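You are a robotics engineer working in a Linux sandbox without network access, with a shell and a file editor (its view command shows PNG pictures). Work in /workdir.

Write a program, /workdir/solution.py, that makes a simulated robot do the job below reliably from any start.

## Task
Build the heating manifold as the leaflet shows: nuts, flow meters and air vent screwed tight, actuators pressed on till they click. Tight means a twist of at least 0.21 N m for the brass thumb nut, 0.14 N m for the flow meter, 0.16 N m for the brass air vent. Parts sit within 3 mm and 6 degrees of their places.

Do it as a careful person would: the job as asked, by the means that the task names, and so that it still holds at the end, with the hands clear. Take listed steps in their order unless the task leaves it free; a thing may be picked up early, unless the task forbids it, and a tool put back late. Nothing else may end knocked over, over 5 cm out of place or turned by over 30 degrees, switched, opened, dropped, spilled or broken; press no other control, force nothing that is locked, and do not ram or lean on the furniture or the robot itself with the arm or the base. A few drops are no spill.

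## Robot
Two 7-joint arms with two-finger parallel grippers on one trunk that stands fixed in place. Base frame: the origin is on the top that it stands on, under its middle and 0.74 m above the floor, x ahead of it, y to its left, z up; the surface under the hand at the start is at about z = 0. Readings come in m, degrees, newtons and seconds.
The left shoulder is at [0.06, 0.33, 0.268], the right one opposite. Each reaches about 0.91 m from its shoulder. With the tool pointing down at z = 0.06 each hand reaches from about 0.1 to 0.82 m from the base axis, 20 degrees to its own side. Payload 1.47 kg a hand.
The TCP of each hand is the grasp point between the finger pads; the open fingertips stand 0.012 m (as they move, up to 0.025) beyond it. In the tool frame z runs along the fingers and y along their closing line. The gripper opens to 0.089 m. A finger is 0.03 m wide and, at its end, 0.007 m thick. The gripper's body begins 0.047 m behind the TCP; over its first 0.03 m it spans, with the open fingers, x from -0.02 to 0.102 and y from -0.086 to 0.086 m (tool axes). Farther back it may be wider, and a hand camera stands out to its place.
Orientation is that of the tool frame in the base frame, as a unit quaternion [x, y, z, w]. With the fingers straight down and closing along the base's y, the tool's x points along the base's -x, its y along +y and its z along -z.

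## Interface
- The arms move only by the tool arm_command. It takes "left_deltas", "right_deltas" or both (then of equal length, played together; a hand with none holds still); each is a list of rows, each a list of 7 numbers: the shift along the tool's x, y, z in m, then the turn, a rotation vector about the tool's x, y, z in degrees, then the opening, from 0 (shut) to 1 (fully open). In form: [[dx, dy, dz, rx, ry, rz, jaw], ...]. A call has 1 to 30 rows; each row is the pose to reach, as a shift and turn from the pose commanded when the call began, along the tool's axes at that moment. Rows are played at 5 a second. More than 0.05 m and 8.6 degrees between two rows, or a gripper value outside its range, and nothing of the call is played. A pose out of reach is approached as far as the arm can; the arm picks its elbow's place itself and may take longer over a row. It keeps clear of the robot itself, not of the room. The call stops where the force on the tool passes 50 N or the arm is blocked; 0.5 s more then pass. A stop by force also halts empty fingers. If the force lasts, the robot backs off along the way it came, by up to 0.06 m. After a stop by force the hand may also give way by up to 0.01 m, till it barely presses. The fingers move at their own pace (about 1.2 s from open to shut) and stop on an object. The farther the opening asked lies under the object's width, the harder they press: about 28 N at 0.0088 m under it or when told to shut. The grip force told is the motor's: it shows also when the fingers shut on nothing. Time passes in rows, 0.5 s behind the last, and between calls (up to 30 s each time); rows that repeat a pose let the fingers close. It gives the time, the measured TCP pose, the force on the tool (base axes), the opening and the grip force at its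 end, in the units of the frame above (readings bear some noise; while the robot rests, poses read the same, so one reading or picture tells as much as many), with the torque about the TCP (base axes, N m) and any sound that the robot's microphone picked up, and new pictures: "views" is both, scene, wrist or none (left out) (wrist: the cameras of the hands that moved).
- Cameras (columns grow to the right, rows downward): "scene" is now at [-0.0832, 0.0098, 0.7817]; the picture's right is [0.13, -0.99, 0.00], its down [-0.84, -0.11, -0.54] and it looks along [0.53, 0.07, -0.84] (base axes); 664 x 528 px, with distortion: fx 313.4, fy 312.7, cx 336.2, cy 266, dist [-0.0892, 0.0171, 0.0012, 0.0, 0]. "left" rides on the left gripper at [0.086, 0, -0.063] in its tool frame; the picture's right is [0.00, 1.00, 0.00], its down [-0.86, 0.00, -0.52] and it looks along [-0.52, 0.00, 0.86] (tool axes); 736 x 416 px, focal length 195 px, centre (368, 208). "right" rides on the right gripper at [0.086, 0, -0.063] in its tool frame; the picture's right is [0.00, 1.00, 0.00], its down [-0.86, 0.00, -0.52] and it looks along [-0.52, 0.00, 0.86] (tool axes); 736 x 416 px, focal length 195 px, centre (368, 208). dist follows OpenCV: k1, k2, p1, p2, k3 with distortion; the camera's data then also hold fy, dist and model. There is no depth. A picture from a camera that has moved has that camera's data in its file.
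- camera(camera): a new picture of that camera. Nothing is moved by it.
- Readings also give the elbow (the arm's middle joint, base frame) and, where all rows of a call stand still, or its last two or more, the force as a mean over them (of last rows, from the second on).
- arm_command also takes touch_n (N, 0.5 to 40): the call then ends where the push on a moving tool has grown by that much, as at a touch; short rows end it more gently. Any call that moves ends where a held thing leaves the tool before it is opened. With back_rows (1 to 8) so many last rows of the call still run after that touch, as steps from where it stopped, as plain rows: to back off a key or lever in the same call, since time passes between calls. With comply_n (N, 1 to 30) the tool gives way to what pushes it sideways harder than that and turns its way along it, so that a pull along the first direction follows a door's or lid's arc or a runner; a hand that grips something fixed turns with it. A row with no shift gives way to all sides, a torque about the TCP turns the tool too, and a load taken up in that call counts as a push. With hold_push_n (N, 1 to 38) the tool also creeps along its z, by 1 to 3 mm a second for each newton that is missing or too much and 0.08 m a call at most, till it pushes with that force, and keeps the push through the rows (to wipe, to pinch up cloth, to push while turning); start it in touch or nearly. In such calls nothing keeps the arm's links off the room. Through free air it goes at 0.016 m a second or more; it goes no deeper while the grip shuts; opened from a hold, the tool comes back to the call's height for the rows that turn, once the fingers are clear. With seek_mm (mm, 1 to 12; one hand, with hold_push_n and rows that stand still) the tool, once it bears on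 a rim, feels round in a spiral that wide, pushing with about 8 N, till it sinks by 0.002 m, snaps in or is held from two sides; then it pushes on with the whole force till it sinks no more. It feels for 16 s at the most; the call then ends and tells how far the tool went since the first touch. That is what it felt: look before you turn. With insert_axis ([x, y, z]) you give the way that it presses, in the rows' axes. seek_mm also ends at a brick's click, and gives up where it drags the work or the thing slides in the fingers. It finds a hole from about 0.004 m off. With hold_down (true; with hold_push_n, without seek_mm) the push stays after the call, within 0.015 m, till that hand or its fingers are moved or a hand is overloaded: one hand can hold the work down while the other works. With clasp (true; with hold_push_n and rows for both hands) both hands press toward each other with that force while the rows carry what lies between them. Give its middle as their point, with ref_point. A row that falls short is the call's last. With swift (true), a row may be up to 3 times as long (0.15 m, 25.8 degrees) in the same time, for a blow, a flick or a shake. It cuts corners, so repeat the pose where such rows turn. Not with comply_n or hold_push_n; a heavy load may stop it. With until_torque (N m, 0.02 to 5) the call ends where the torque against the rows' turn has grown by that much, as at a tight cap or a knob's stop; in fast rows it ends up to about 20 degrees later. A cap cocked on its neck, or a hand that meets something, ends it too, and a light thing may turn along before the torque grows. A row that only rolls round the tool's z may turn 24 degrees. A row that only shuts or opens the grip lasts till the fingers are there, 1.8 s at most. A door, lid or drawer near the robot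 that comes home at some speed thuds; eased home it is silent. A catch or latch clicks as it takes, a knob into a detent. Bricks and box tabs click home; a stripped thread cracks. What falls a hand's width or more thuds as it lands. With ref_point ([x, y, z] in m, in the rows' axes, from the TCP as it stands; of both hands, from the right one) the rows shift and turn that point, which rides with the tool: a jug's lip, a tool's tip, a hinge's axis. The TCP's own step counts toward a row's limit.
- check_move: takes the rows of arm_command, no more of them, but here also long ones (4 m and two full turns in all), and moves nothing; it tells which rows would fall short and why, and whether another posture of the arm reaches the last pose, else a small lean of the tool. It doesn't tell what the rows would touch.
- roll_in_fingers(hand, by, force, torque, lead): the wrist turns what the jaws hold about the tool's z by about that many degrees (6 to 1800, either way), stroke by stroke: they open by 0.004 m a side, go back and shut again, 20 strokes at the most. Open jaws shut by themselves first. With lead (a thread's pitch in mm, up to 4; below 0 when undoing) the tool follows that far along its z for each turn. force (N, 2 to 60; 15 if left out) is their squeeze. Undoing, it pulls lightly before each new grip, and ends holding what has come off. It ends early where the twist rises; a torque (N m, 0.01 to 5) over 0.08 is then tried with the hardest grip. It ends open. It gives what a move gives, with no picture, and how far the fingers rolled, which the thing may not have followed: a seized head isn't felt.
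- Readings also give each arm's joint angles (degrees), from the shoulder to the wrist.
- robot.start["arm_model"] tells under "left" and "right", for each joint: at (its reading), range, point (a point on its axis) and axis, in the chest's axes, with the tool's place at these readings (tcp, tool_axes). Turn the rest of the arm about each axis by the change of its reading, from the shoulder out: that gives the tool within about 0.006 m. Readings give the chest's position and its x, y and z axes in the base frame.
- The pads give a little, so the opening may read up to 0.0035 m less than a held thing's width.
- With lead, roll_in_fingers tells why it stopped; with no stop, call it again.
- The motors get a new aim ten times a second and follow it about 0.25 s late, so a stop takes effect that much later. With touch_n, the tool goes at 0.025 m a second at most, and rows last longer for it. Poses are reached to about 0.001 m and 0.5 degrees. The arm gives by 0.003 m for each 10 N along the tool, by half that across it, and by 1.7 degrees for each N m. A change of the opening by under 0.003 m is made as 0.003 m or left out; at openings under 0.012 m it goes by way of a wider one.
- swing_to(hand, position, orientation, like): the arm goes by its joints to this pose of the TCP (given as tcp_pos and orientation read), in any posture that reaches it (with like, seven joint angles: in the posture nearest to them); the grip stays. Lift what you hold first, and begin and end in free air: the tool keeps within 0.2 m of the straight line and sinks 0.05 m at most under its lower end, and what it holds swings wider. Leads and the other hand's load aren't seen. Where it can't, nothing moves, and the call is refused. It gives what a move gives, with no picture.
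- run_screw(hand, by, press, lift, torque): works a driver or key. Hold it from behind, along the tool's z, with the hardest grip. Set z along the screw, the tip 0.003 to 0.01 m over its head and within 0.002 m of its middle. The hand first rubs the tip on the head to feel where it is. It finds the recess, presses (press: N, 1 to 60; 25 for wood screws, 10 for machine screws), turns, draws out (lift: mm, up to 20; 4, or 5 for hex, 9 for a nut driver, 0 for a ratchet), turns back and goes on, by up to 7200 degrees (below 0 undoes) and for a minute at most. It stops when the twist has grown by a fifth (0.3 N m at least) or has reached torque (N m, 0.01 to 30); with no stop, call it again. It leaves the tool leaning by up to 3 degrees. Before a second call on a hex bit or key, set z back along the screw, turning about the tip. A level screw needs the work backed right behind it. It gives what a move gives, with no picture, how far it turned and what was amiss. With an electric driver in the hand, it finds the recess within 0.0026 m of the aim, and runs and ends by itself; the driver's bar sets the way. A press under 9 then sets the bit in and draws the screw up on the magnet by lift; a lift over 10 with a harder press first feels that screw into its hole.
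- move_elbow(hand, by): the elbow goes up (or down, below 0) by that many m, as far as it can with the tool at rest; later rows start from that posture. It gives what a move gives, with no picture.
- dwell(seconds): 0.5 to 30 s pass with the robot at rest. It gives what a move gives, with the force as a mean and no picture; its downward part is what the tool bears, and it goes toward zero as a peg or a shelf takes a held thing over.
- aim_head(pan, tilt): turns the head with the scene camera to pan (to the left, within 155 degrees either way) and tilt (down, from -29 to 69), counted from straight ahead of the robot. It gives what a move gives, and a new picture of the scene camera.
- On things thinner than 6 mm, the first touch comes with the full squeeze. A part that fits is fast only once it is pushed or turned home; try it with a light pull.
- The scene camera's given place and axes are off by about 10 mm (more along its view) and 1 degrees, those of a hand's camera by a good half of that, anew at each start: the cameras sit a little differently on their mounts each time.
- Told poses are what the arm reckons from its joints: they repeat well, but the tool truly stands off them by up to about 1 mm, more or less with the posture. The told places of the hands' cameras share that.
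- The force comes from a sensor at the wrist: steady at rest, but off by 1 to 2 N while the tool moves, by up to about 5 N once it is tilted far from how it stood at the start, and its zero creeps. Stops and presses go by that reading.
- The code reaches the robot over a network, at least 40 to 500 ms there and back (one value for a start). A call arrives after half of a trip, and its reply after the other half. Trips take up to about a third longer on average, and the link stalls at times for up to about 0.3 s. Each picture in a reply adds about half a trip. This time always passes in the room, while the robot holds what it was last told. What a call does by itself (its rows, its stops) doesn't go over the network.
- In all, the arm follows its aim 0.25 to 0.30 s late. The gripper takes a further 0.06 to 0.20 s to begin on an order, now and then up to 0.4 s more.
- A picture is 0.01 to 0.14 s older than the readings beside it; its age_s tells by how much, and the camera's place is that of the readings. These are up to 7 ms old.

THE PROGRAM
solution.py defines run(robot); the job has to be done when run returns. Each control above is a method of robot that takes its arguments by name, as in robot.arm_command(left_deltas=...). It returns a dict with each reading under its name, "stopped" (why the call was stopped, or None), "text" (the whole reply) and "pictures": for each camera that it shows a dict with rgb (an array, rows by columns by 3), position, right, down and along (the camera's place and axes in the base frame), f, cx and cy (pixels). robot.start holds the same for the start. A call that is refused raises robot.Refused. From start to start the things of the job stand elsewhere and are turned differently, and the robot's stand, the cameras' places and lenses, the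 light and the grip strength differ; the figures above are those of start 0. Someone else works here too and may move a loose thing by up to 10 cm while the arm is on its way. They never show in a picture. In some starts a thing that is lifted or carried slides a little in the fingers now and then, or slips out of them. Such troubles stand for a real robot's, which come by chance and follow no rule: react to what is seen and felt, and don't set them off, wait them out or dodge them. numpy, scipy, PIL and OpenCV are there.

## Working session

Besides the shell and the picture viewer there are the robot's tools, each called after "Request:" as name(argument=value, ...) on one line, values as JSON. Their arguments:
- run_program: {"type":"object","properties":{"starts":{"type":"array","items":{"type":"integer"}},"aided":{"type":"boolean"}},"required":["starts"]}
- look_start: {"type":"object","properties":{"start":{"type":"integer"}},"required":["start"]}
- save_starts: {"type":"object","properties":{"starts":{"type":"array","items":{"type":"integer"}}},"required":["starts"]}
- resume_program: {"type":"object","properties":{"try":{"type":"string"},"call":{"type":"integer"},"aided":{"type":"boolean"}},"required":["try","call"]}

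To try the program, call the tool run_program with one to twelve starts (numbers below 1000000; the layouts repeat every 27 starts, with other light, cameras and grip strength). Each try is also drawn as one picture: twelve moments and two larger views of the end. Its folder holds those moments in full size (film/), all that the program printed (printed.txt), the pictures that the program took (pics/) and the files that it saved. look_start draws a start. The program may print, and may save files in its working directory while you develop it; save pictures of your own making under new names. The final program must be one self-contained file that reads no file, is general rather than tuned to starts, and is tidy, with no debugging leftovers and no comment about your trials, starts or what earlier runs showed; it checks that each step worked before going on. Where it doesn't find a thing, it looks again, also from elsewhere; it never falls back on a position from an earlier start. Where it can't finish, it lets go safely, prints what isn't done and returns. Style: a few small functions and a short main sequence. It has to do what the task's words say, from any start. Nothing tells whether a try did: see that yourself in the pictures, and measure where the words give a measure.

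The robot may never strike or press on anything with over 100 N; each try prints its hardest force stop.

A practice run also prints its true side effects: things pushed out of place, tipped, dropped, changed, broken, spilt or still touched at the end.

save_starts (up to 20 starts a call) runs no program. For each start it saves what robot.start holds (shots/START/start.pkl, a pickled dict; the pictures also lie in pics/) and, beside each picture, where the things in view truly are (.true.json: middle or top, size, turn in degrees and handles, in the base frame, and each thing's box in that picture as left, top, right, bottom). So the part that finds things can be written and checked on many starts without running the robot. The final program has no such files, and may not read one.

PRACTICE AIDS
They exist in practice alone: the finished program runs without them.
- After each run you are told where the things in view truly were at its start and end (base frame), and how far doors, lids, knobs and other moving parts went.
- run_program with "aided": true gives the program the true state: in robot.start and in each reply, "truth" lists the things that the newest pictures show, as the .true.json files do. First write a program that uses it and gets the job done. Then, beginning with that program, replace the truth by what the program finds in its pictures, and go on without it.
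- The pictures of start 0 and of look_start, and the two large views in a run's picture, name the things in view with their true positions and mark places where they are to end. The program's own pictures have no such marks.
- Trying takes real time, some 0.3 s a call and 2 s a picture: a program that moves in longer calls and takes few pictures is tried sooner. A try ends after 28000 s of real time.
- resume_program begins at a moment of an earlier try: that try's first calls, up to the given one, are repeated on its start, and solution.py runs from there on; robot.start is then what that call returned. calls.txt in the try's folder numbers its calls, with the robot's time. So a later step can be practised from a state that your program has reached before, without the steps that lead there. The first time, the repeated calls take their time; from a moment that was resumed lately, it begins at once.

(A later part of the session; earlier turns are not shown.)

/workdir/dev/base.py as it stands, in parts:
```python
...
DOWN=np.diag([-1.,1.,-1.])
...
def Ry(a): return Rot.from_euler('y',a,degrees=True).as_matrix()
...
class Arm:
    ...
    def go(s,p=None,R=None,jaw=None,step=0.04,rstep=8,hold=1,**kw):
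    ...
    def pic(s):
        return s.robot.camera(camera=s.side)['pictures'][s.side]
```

View /tmp/004_left.png

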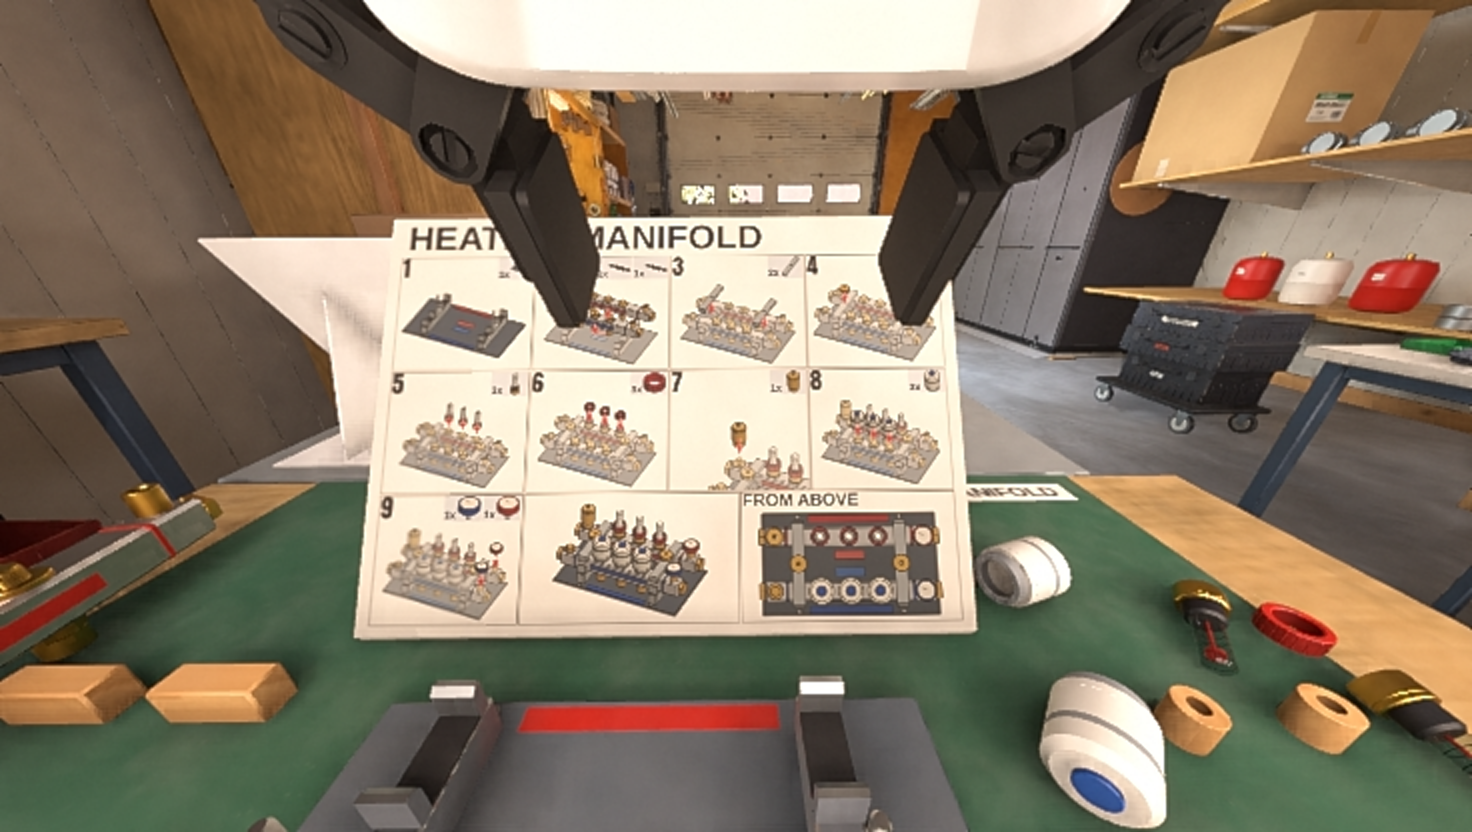

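View /tmp/008_left.png

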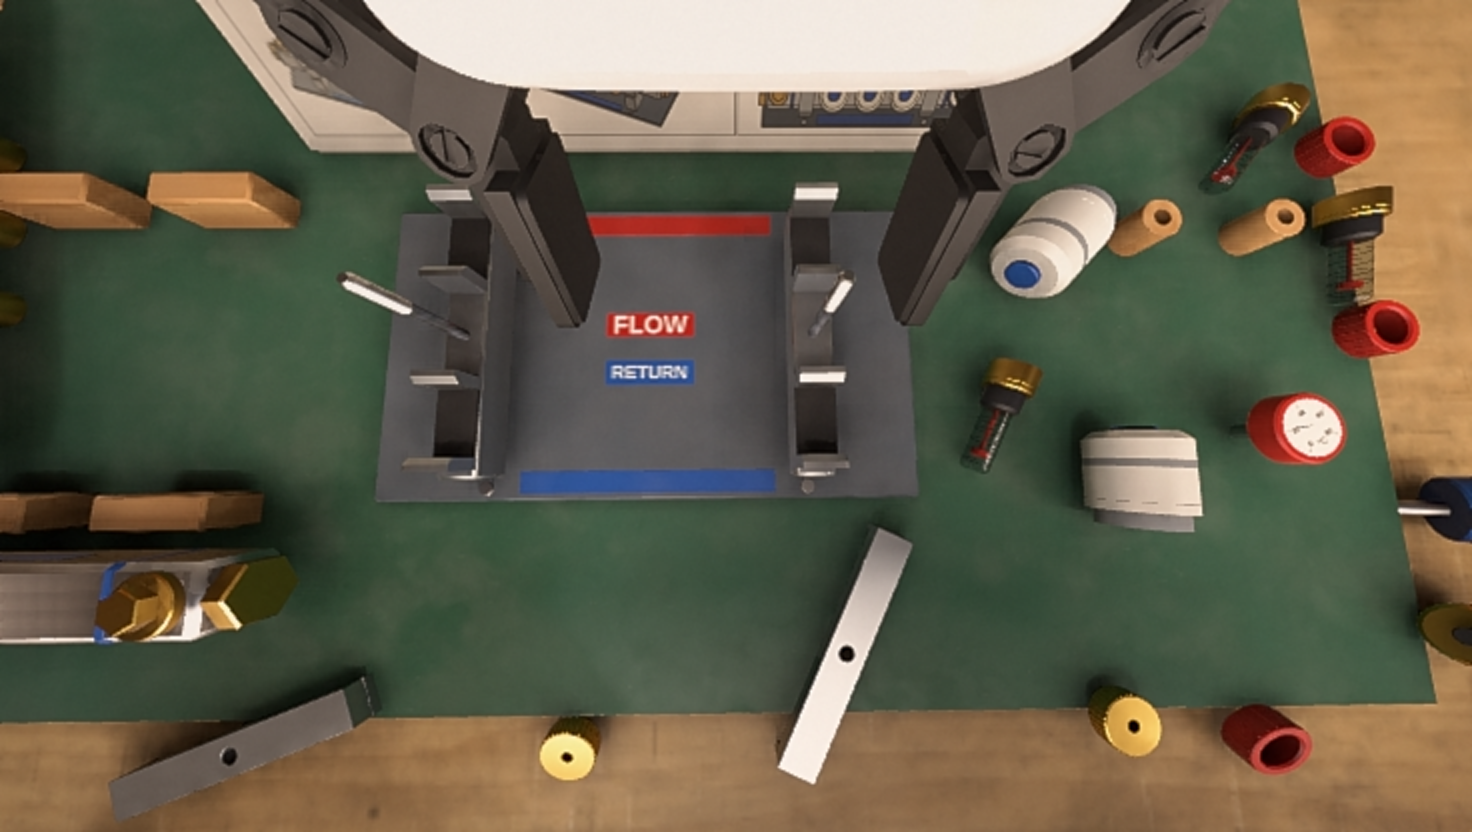

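View /workdir/runs/004_start0/film.png

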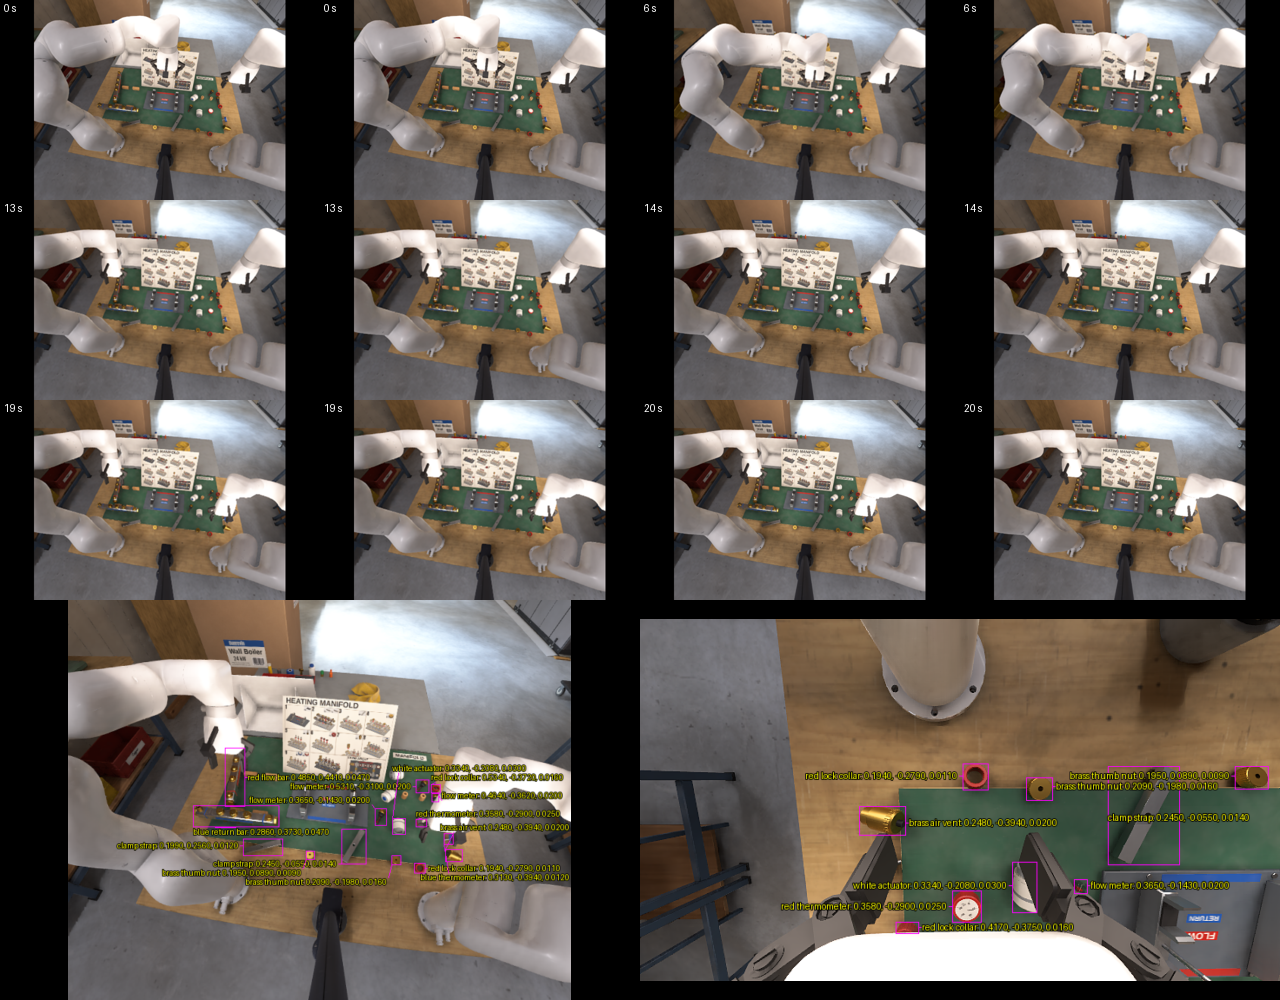

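```bash
cd /workdir; cat > dev/geo.py <<'E'
import numpy as np, json, cv2
def load(f):
    c=json.load(open(f+'.json'));c={k:(np.array(v) if isinstance(v,list) else v) for k,v in c.items()}
    c['rgb']=cv2.imread(f+'.png')[:,:,::-1].copy();return c
def ray(c,u,v):
    d=c['right']*(u-c['cx'])/c['f']+c['down']*(v-c['cy'])/c['f']+c['along'];return d/np.linalg.norm(d)
def onz(c,u,v,z):
    d=ray(c,u,v);return c['position']+d*(z-c['position'][2])/d[2]
def proj(c,P):
    d=np.asarray(P)-c['position'];w=d@c['along']
    return np.stack([c['cx']+c['f']*(d@c['right'])/w,c['cy']+c['f']*(d@c['down'])/w],-1)
def tri(obs):
    A=np.zeros((3,3));b=np.zeros(3)
    for c,u,v in obs:
        d=ray(c,u,v);M=np.eye(3)-np.outer(d,d);A+=M;b+=M@c['position']
    return np.linalg.solve(A,b)
E
cat > /tmp/a.py <<'E'
import sys;sys.path.insert(0,'dev')
from geo import *
c=load('runs/004_start0/pics/004_left')
f=lambda x,y:(736-x/2-.5,416-y/2-.5)
a=onz(c,*f(355,638),0.009);b=onz(c,*f(976,632),0.009);print(a,b)
d=ray(c,*f(393,219));print(c['position']+d*(a[1]-c['position'][1])/d[1])
E
python3 /tmp/a.py
```

```text
[0.54255509 0.25769783 0.009     ] [ 0.54710569 -0.16275741  0.009     ]
[0.68908301 0.25769783 0.26936303]
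```

```bash
cd /workdir; cat > solution.py <<'E'
import sys; sys.path.insert(0,'/workdir/dev')
from base import *
def run(robot):
    L=Arm(robot,'left');R=Arm(robot,'right')
    b=np.array([0.545,0,0.009]);up=np.array([0.488,0,0.873]);n=np.array([-0.873,0,0.488])
    Q=Ry(-35)@DOWN
    L.go([0.45,0.04,0.28],Q)
    for s in (0.29,0.21,0.135):
        for y in (0.2,0.1,0.0,-0.1):
            p=b+up*s+n*0.05+[0,y,0]
            L.go(p,Q);L.pic()
    L.go([0.42,0,0.25],Q)
E
```

```text
(no output)
```

Request:
run_program(starts=[0])

```text
start 0: the program ran to its end; ended at 33 s after 26 calls; force stops 0; side effects: none; picture: runs/005_start0/film.png
truly, at the start (base frame, m): red flow bar middle [0.485, 0.441, 0.047], turned 11.0 degrees; blue return bar middle [0.286, 0.373, 0.047], turned 90.0 degrees; clamp strap middle [0.199, 0.256, 0.012], turned -159.0 degrees; clamp strap middle [0.245, -0.055, 0.014], turned 65.0 degrees; red lock collar middle [0.194, -0.279, 0.011], turned -122.0 degrees; red lock collar middle [0.417, -0.375, 0.016], turned 8.0 degrees; red lock collar middle [0.534, -0.372, 0.016], turned -156.0 degrees; red thermometer middle [0.358, -0.29, 0.025], turned -60.0 degrees; blue thermometer middle [0.313, -0.394, 0.012], turned 174.0 degrees; brass thumb nut middle [0.195, 0.089, 0.009], turned -163.0 degrees; brass thumb nut middle [0.209, -0.198, 0.016], turned -128.0 degrees; flow meter middle [0.531, -0.31, 0.02], turned -157.0 degrees; flow meter middle [0.365, -0.143, 0.02], turned -143.0 degrees; flow meter middle [0.464, -0.362, 0.02], turned 99.0 degrees; brass air vent middle [0.248, -0.394, 0.02], turned -60.0 degrees; white actuator middle [0.334, -0.208, 0.03], turned 87.0 degrees
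truly, at the end (base frame, m): red flow bar middle [0.485, 0.441, 0.047], turned 11.0 degrees; blue return bar middle [0.286, 0.373, 0.047], turned 90.0 degrees; clamp strap middle [0.199, 0.256, 0.012], turned -159.0 degrees; clamp strap middle [0.245, -0.055, 0.014], turned 65.0 degrees; red lock collar middle [0.194, -0.279, 0.011], turned -122.0 degrees; red lock collar middle [0.417, -0.375, 0.016], turned 8.0 degrees; red lock collar middle [0.534, -0.372, 0.016], turned -156.0 degrees; red thermometer middle [0.358, -0.29, 0.025], turned -60.0 degrees; blue thermometer middle [0.313, -0.394, 0.012], turned 174.0 degrees; brass thumb nut middle [0.195, 0.089, 0.009], turned -163.0 degrees; brass thumb nut middle [0.209, -0.198, 0.016], turned -128.0 degrees; flow meter middle [0.531, -0.31, 0.02], turned -157.0 degrees; flow meter middle [0.365, -0.143, 0.02], turned -143.0 degrees; flow meter middle [0.464, -0.362, 0.02], turned 99.0 degrees; brass air vent middle [0.248, -0.394, 0.02], turned -60.0 degrees; white actuator middle [0.334, -0.208, 0.03], turned 87.0 degrees
```

```bash
cd /workdir; cat > /tmp/a.py <<'E'
import sys,glob;sys.path.insert(0,'dev')
from geo import *
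b=np.array([0.545,0,0.009]);up=np.array([0.488,0,0.873])
res=0.00025
Y,S=np.meshgrid(np.arange(0.27,-0.18,-res),np.arange(0.31,0,-res))
P=b+S[...,None]*up+Y[...,None]*np.array([0,1,0])
best=np.full(Y.shape,-1e9);out=np.zeros(Y.shape+(3,),np.uint8)
for f in sorted(glob.glob('runs/005_start0/pics/0*_left.png'))[1:]:
    c=load(f[:-4]);uv=proj(c,P).astype(np.float32)
    im=cv2.remap(c['rgb'],uv[...,0],uv[...,1],cv2.INTER_CUBIC)
    sc=-np.hypot(uv[...,0]-368,uv[...,1]-130)
    m=sc>best;out[m]=im[m];best[m]=sc[m]
cv2.imwrite('/tmp/leaf.png',out[:,:,::-1]);print(out.shape)
E
python3 /tmp/a.py
```

```text
(1240, 1800, 3)
```

View /tmp/leaf.png

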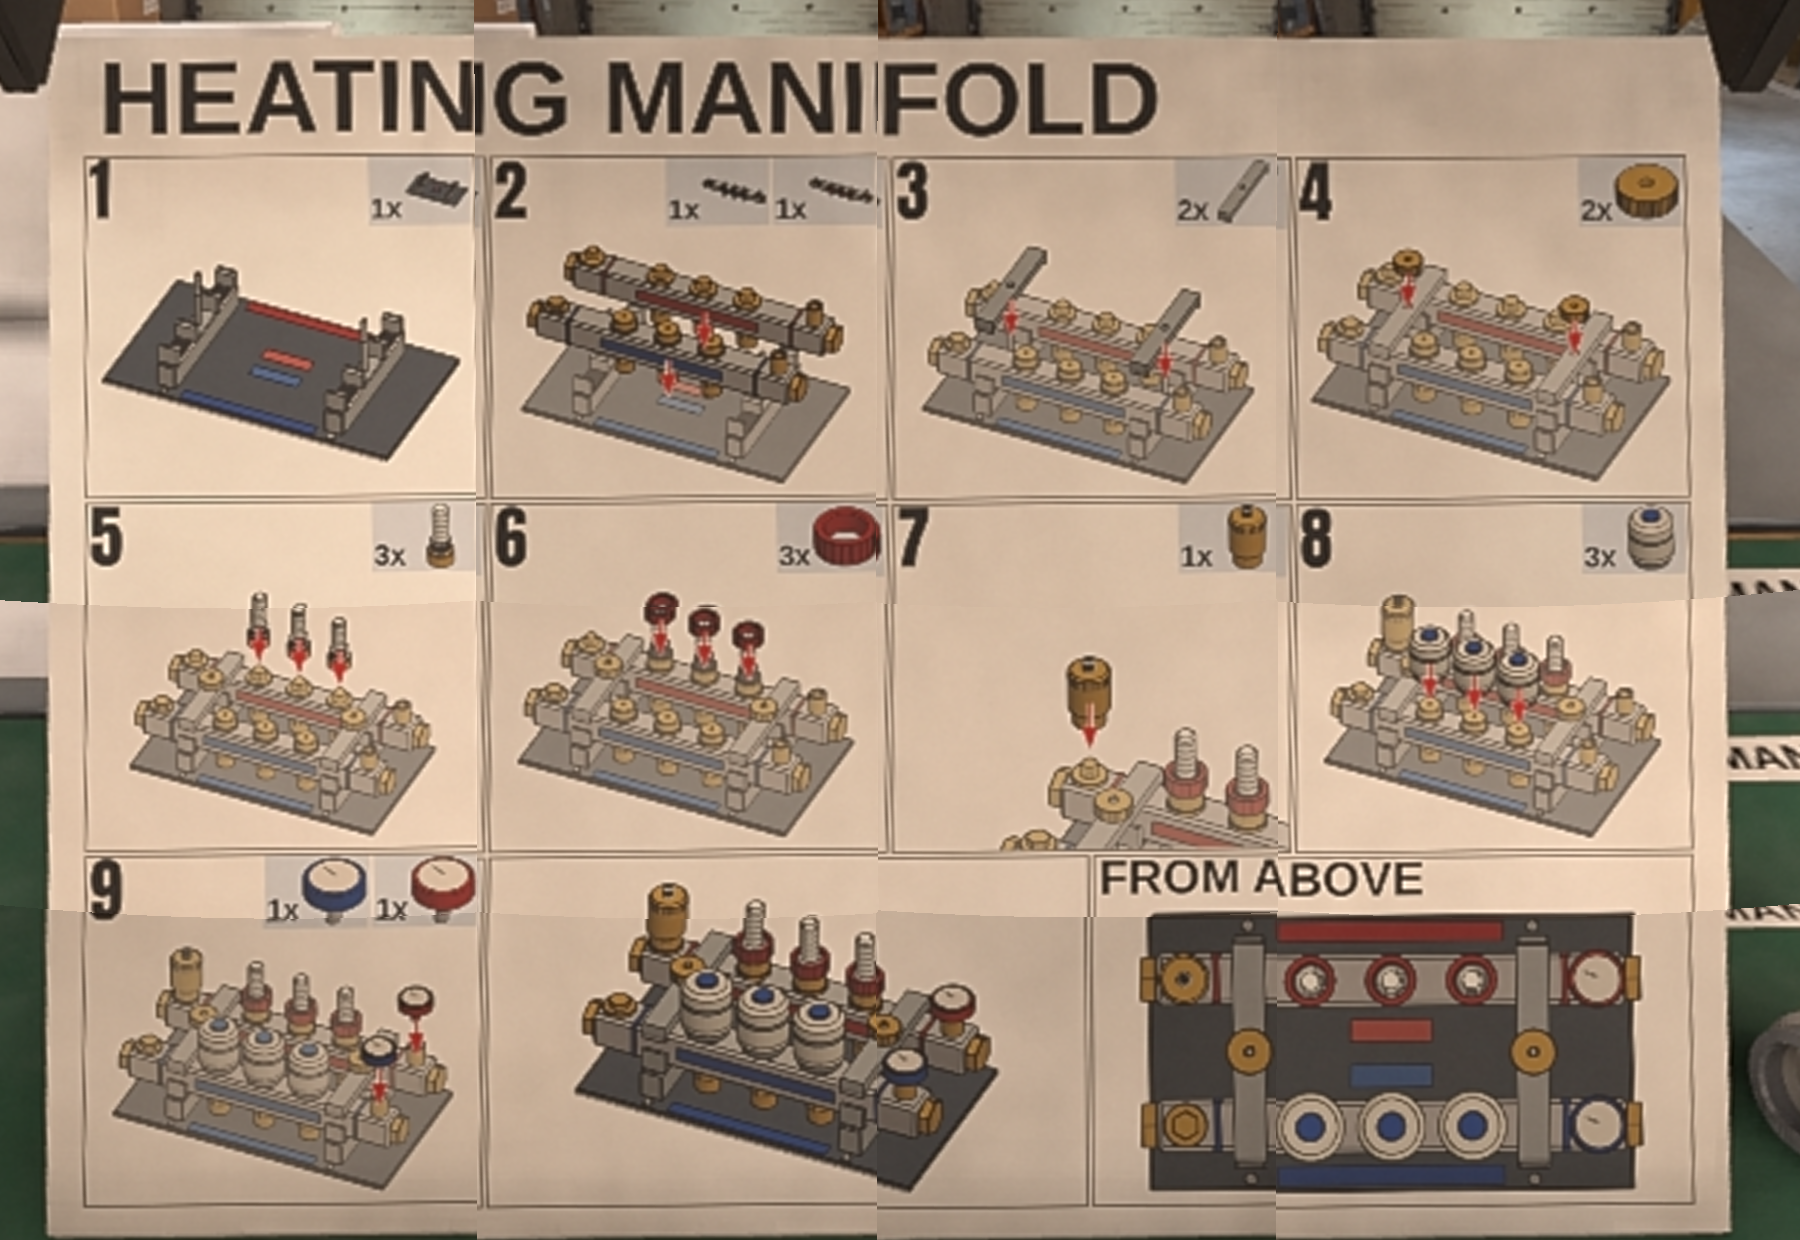

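```bash
cd /workdir; cat > /tmp/a.py <<'E'
import pickle,cv2,numpy as np
res=0.002
X,Y=np.meshgrid(np.arange(0.72,-0.05,-res),np.arange(0.7,-0.7,-res),indexing='ij')
P=np.stack([X,Y,0*X+0.015],-1)
ims=[]
for s in range(27):
    d=pickle.load(open(f'shots/{s}/start.pkl','rb'));c=d['pictures']['scene']
    D=P-c['position'];w=D@c['along'];x=D@c['right']/w;y=D@c['down']/w
    k1,k2,p1,p2,k3=c.get('dist',[0]*5);r2=x*x+y*y;g=1+k1*r2+k2*r2*r2
    u=c['cx']+c['f']*(x*g+2*p1*x*y+p2*(r2+2*x*x));v=c['cy']+c.get('fy',c['f'])*(y*g+p1*(r2+2*y*y)+2*p2*x*y)
    im=cv2.remap(c['rgb'],u.astype('f4'),v.astype('f4'),cv2.INTER_CUBIC)[:,:,::-1].copy()
    cv2.putText(im,str(s),(5,25),0,0.9,(0,255,255),2);ims.append(im)
    print(s,c['rgb'].shape,c['f'],d['pictures']['left']['f'],d['pictures']['right']['f'],d['pictures']['left']['rgb'].shape,d['left_tcp_pos'],d['right_tcp_pos'],d['left_joint angles'],d['right_joint angles'],d['chest position'])
for k in range(3):
    cv2.imwrite(f'/tmp/lay{k}.png',np.vstack([np.hstack(ims[9*k+3*j:9*k+3*j+3]) for j in range(3)]))
E
python3 /tmp/a.py
```

```text
0 (528, 664, 3) 313.4 194.6 194.6 (416, 736, 3) [0.3895, 0.0409, 0.3237] [0.3506, -0.3018, 0.3251] [32.3, -8.1, 8.2, 110.0, 1.2, 78.0, -139.8] [69.1, -54.0, -38.5, 130.9, -30.4, 95.4, -139.2] [-0.0002, 0.0, 0.2681]
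1 (528, 664, 3) 393.4 194.6 194.6 (416, 736, 3) [0.3897, 0.0407, 0.2887] [0.4547, -0.3639, 0.3059] [32.5, -7.8, 8.2, 115.4, 1.2, 72.3, -139.7] [-61.5, -25.3, 46.7, 120.0, 18.5, 78.6, 158.4] [0.0, -0.0, 0.268]
2 (528, 664, 3) 364.6 194.6 194.6 (416, 736, 3) [0.4596, -0.0548, 0.2311] [0.3577, -0.5317, 0.3252] [32.5, 16.6, 13.2, 95.9, -4.0, 68.0, -133.4] [-54.6, -24.4, 16.5, 123.6, 6.8, 80.0, 139.2] [-0.0, 0.0, 0.268]
3 (528, 664, 3) 358.1 194.6 194.6 (416, 736, 3) [0.4578, 0.0643, 0.2305] [0.5497, -0.3301, 0.2307] [27.2, 1.7, 6.6, 114.6, -0.2, 63.8, -146.1] [105.2, -44.2, -84.6, 108.9, -44.8, 80.2, -147.6] [-0.0, -0.0001, 0.2678]
4 (528, 664, 3) 334.4 194.6 194.6 (416, 736, 3) [0.4593, 0.0567, 0.2312] [0.478, -0.4435, 0.2528] [18.5, 2.7, 16.2, 113.3, -0.9, 64.0, -145.0] [-60.7, -10.8, 42.7, 121.2, 8.0, 67.0, 158.4] [0.0001, -0.0001, 0.2679]
5 (528, 664, 3) 293.1 194.6 194.6 (416, 736, 3) [0.3903, 0.033, 0.3366] [0.3885, -0.4671, 0.3565] [31.8, -6.9, 9.5, 106.6, 1.1, 80.2, -139.0] [-64.4, -28.7, 31.2, 118.2, 14.4, 86.9, 142.8] [0.0001, -0.0001, 0.2679]
6 (528, 664, 3) 291.3 194.6 194.6 (416, 736, 3) [0.4619, 0.0312, 0.3448] [0.4769, -0.4193, 0.3] [26.5, 4.5, 10.7, 92.5, -0.9, 83.0, -142.7] [-57.6, -13.8, 40.8, 115.8, 9.4, 75.0, 160.1] [0.0001, 0.0001, 0.2681]
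7 (528, 664, 3) 320.7 194.6 194.6 (416, 736, 3) [0.5633, 0.0681, 0.2713] [0.5012, -0.3831, 0.262] [3.0, 20.2, 30.2, 86.6, -10.3, 76.0, -145.8] [-86.4, -22.3, 70.3, 117.2, 22.0, 71.9, 155.4] [-0.0001, 0.0001, 0.2679]
8 (528, 664, 3) 317.0 194.6 194.6 (416, 736, 3) [0.3887, 0.0475, 0.2866] [0.3775, -0.3274, 0.3002] [32.6, -8.7, 7.6, 116.7, 1.2, 72.0, -140.3] [61.5, -48.2, -42.0, 132.2, -30.0, 87.8, -148.3] [-0.0, 0.0, 0.268]
9 (528, 664, 3) 336.8 194.6 194.6 (416, 736, 3) [0.4401, 0.1436, 0.2832] [0.4207, -0.1937, 0.2555] [40.1, -10.9, -12.9, 119.2, -2.6, 71.4, -151.7] [80.9, -29.5, -51.0, 128.9, -23.7, 72.2, -138.6] [0.0, -0.0, 0.2681]
10 (528, 664, 3) 332.6 194.6 194.6 (416, 736, 3) [0.4492, 0.1118, 0.2671] [0.4386, -0.3164, 0.2661] [27.0, -5.8, 2.1, 116.9, 0.3, 68.9, -151.0] [68.8, -36.2, -53.7, 128.0, -29.3, 77.2, -151.8] [-0.0, -0.0, 0.2683]
11 (528, 664, 3) 337.1 194.6 194.6 (416, 736, 3) [0.3905, 0.0375, 0.3374] [0.4451, -0.471, 0.3133] [30.7, -7.5, 10.0, 107.0, 1.3, 80.4, -139.6] [-69.8, -19.2, 42.5, 116.7, 13.1, 77.9, 148.4] [0.0002, -0.0, 0.2679]
12 (528, 664, 3) 368.9 194.6 194.6 (416, 736, 3) [0.462, -0.0301, 0.2562] [0.4355, -0.4271, 0.2535] [35.5, 12.6, 7.1, 96.7, -1.7, 70.8, -137.0] [-68.1, -25.3, 46.6, 129.0, 19.2, 70.1, 148.7] [0.0001, -0.0001, 0.2679]
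13 (528, 664, 3) 292.8 194.6 194.6 (416, 736, 3) [0.4626, 0.0213, 0.3449] [0.4527, -0.4188, 0.3048] [26.5, 5.9, 11.8, 90.9, -1.2, 83.3, -141.6] [-66.6, -22.6, 45.4, 119.2, 16.2, 77.5, 152.9] [-0.0002, 0.0, 0.2678]
14 (528, 664, 3) 339.6 194.6 194.6 (416, 736, 3) [0.4628, 0.0126, 0.2974] [0.4341, -0.3297, 0.2977] [26.2, 6.7, 12.9, 97.6, -1.5, 75.8, -140.6] [59.5, -32.9, -46.8, 124.7, -23.6, 79.9, -157.9] [-0.0, 0.0002, 0.2679]
15 (528, 664, 3) 314.3 194.6 194.6 (416, 736, 3) [0.3881, 0.0493, 0.3305] [0.4814, -0.4525, 0.3292] [32.5, -9.3, 7.4, 110.0, 1.2, 79.2, -140.5] [-60.5, -10.5, 40.3, 108.7, 6.8, 79.5, 158.0] [0.0, 0.0001, 0.2681]
16 (528, 664, 3) 319.3 194.6 194.6 (416, 736, 3) [0.4113, 0.2131, 0.2623] [0.358, -0.1579, 0.3502] [37.3, -21.4, -16.5, 131.6, -6.4, 69.1, -155.8] [63.9, -29.4, -25.3, 121.3, -12.1, 85.8, -137.5] [-0.0002, -0.0, 0.2679]
17 (528, 664, 3) 386.3 194.6 194.6 (416, 736, 3) [0.4618, -0.0277, 0.3161] [0.4294, -0.4756, 0.2803] [31.2, 12.1, 12.1, 87.8, -2.6, 80.4, -136.6] [-65.9, -20.6, 38.6, 124.0, 13.3, 72.8, 146.8] [0.0001, -0.0, 0.268]
18 (528, 664, 3) 343.1 194.6 194.6 (416, 736, 3) [0.5377, 0.0575, 0.2603] [0.4342, -0.2904, 0.2781] [3.8, 16.4, 30.1, 93.3, -8.5, 72.6, -144.6] [67.0, -33.1, -49.2, 127.1, -25.1, 77.2, -151.2] [0.0, 0.0001, 0.268]
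19 (528, 664, 3) 385.3 194.6 194.6 (416, 736, 3) [0.462, 0.0256, 0.2578] [0.4137, -0.4892, 0.3006] [23.3, 5.7, 14.5, 105.4, -1.5, 69.0, -141.8] [-67.5, -22.7, 36.3, 122.6, 13.6, 76.4, 143.4] [0.0, 0.0, 0.2679]
20 (528, 664, 3) 343.1 194.6 194.6 (416, 736, 3) [0.3892, 0.0397, 0.3145] [0.382, -0.3204, 0.315] [32.1, -7.9, 8.7, 111.2, 1.2, 76.7, -139.5] [60.2, -45.0, -40.2, 129.4, -27.2, 88.0, -149.7] [-0.0001, 0.0001, 0.2679]
21 (528, 664, 3) 365.4 194.6 194.6 (416, 736, 3) [0.4623, -0.0264, 0.3202] [0.2167, -0.6989, 0.2721] [31.5, 11.9, 11.6, 87.4, -2.5, 80.9, -136.8] [-99.5, -17.0, 29.0, 124.8, 8.7, 70.3, 105.5] [-0.0, 0.0, 0.2682]
22 (528, 664, 3) 307.5 194.6 194.6 (416, 736, 3) [0.3796, 0.095, 0.32] [0.4048, -0.3477, 0.2811] [37.7, -16.0, -1.2, 118.3, -0.3, 77.7, -143.4] [-54.0, -35.9, 40.1, 131.9, 22.7, 78.1, 155.3] [-0.0, 0.0001, 0.268]
23 (528, 664, 3) 386.6 194.6 194.6 (416, 736, 3) [0.3863, 0.0623, 0.3429] [0.4119, -0.3746, 0.2844] [36.3, -11.1, 2.7, 109.9, 0.6, 81.0, -141.2] [-56.4, -32.9, 39.2, 130.3, 20.8, 77.2, 153.0] [0.0, 0.0, 0.2678]
24 (528, 664, 3) 321.7 194.6 194.6 (416, 736, 3) [0.3842, 0.0753, 0.2873] [0.482, -0.3492, 0.2648] [39.8, -12.8, -1.6, 120.6, -0.3, 72.2, -141.6] [75.0, -30.6, -64.9, 120.5, -28.6, 75.4, -158.9] [0.0, 0.0, 0.2682]
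25 (528, 664, 3) 374.4 194.6 194.6 (416, 736, 3) [0.3882, 0.0507, 0.2848] [0.2615, -0.6762, 0.2567] [32.5, -9.2, 7.3, 117.4, 1.3, 71.7, -140.6] [-83.6, -15.4, 21.6, 127.0, 6.1, 67.5, 115.0] [-0.0, -0.0, 0.268]
26 (528, 664, 3) 344.2 194.6 194.6 (416, 736, 3) [0.39, -0.0316, 0.303] [0.3629, -0.3909, 0.3242] [43.3, 2.0, 4.4, 102.3, -0.2, 75.7, -132.3] [-52.3, -39.5, 28.7, 130.4, 17.9, 85.8, 149.1] [0.0001, 0.0, 0.2681]
```

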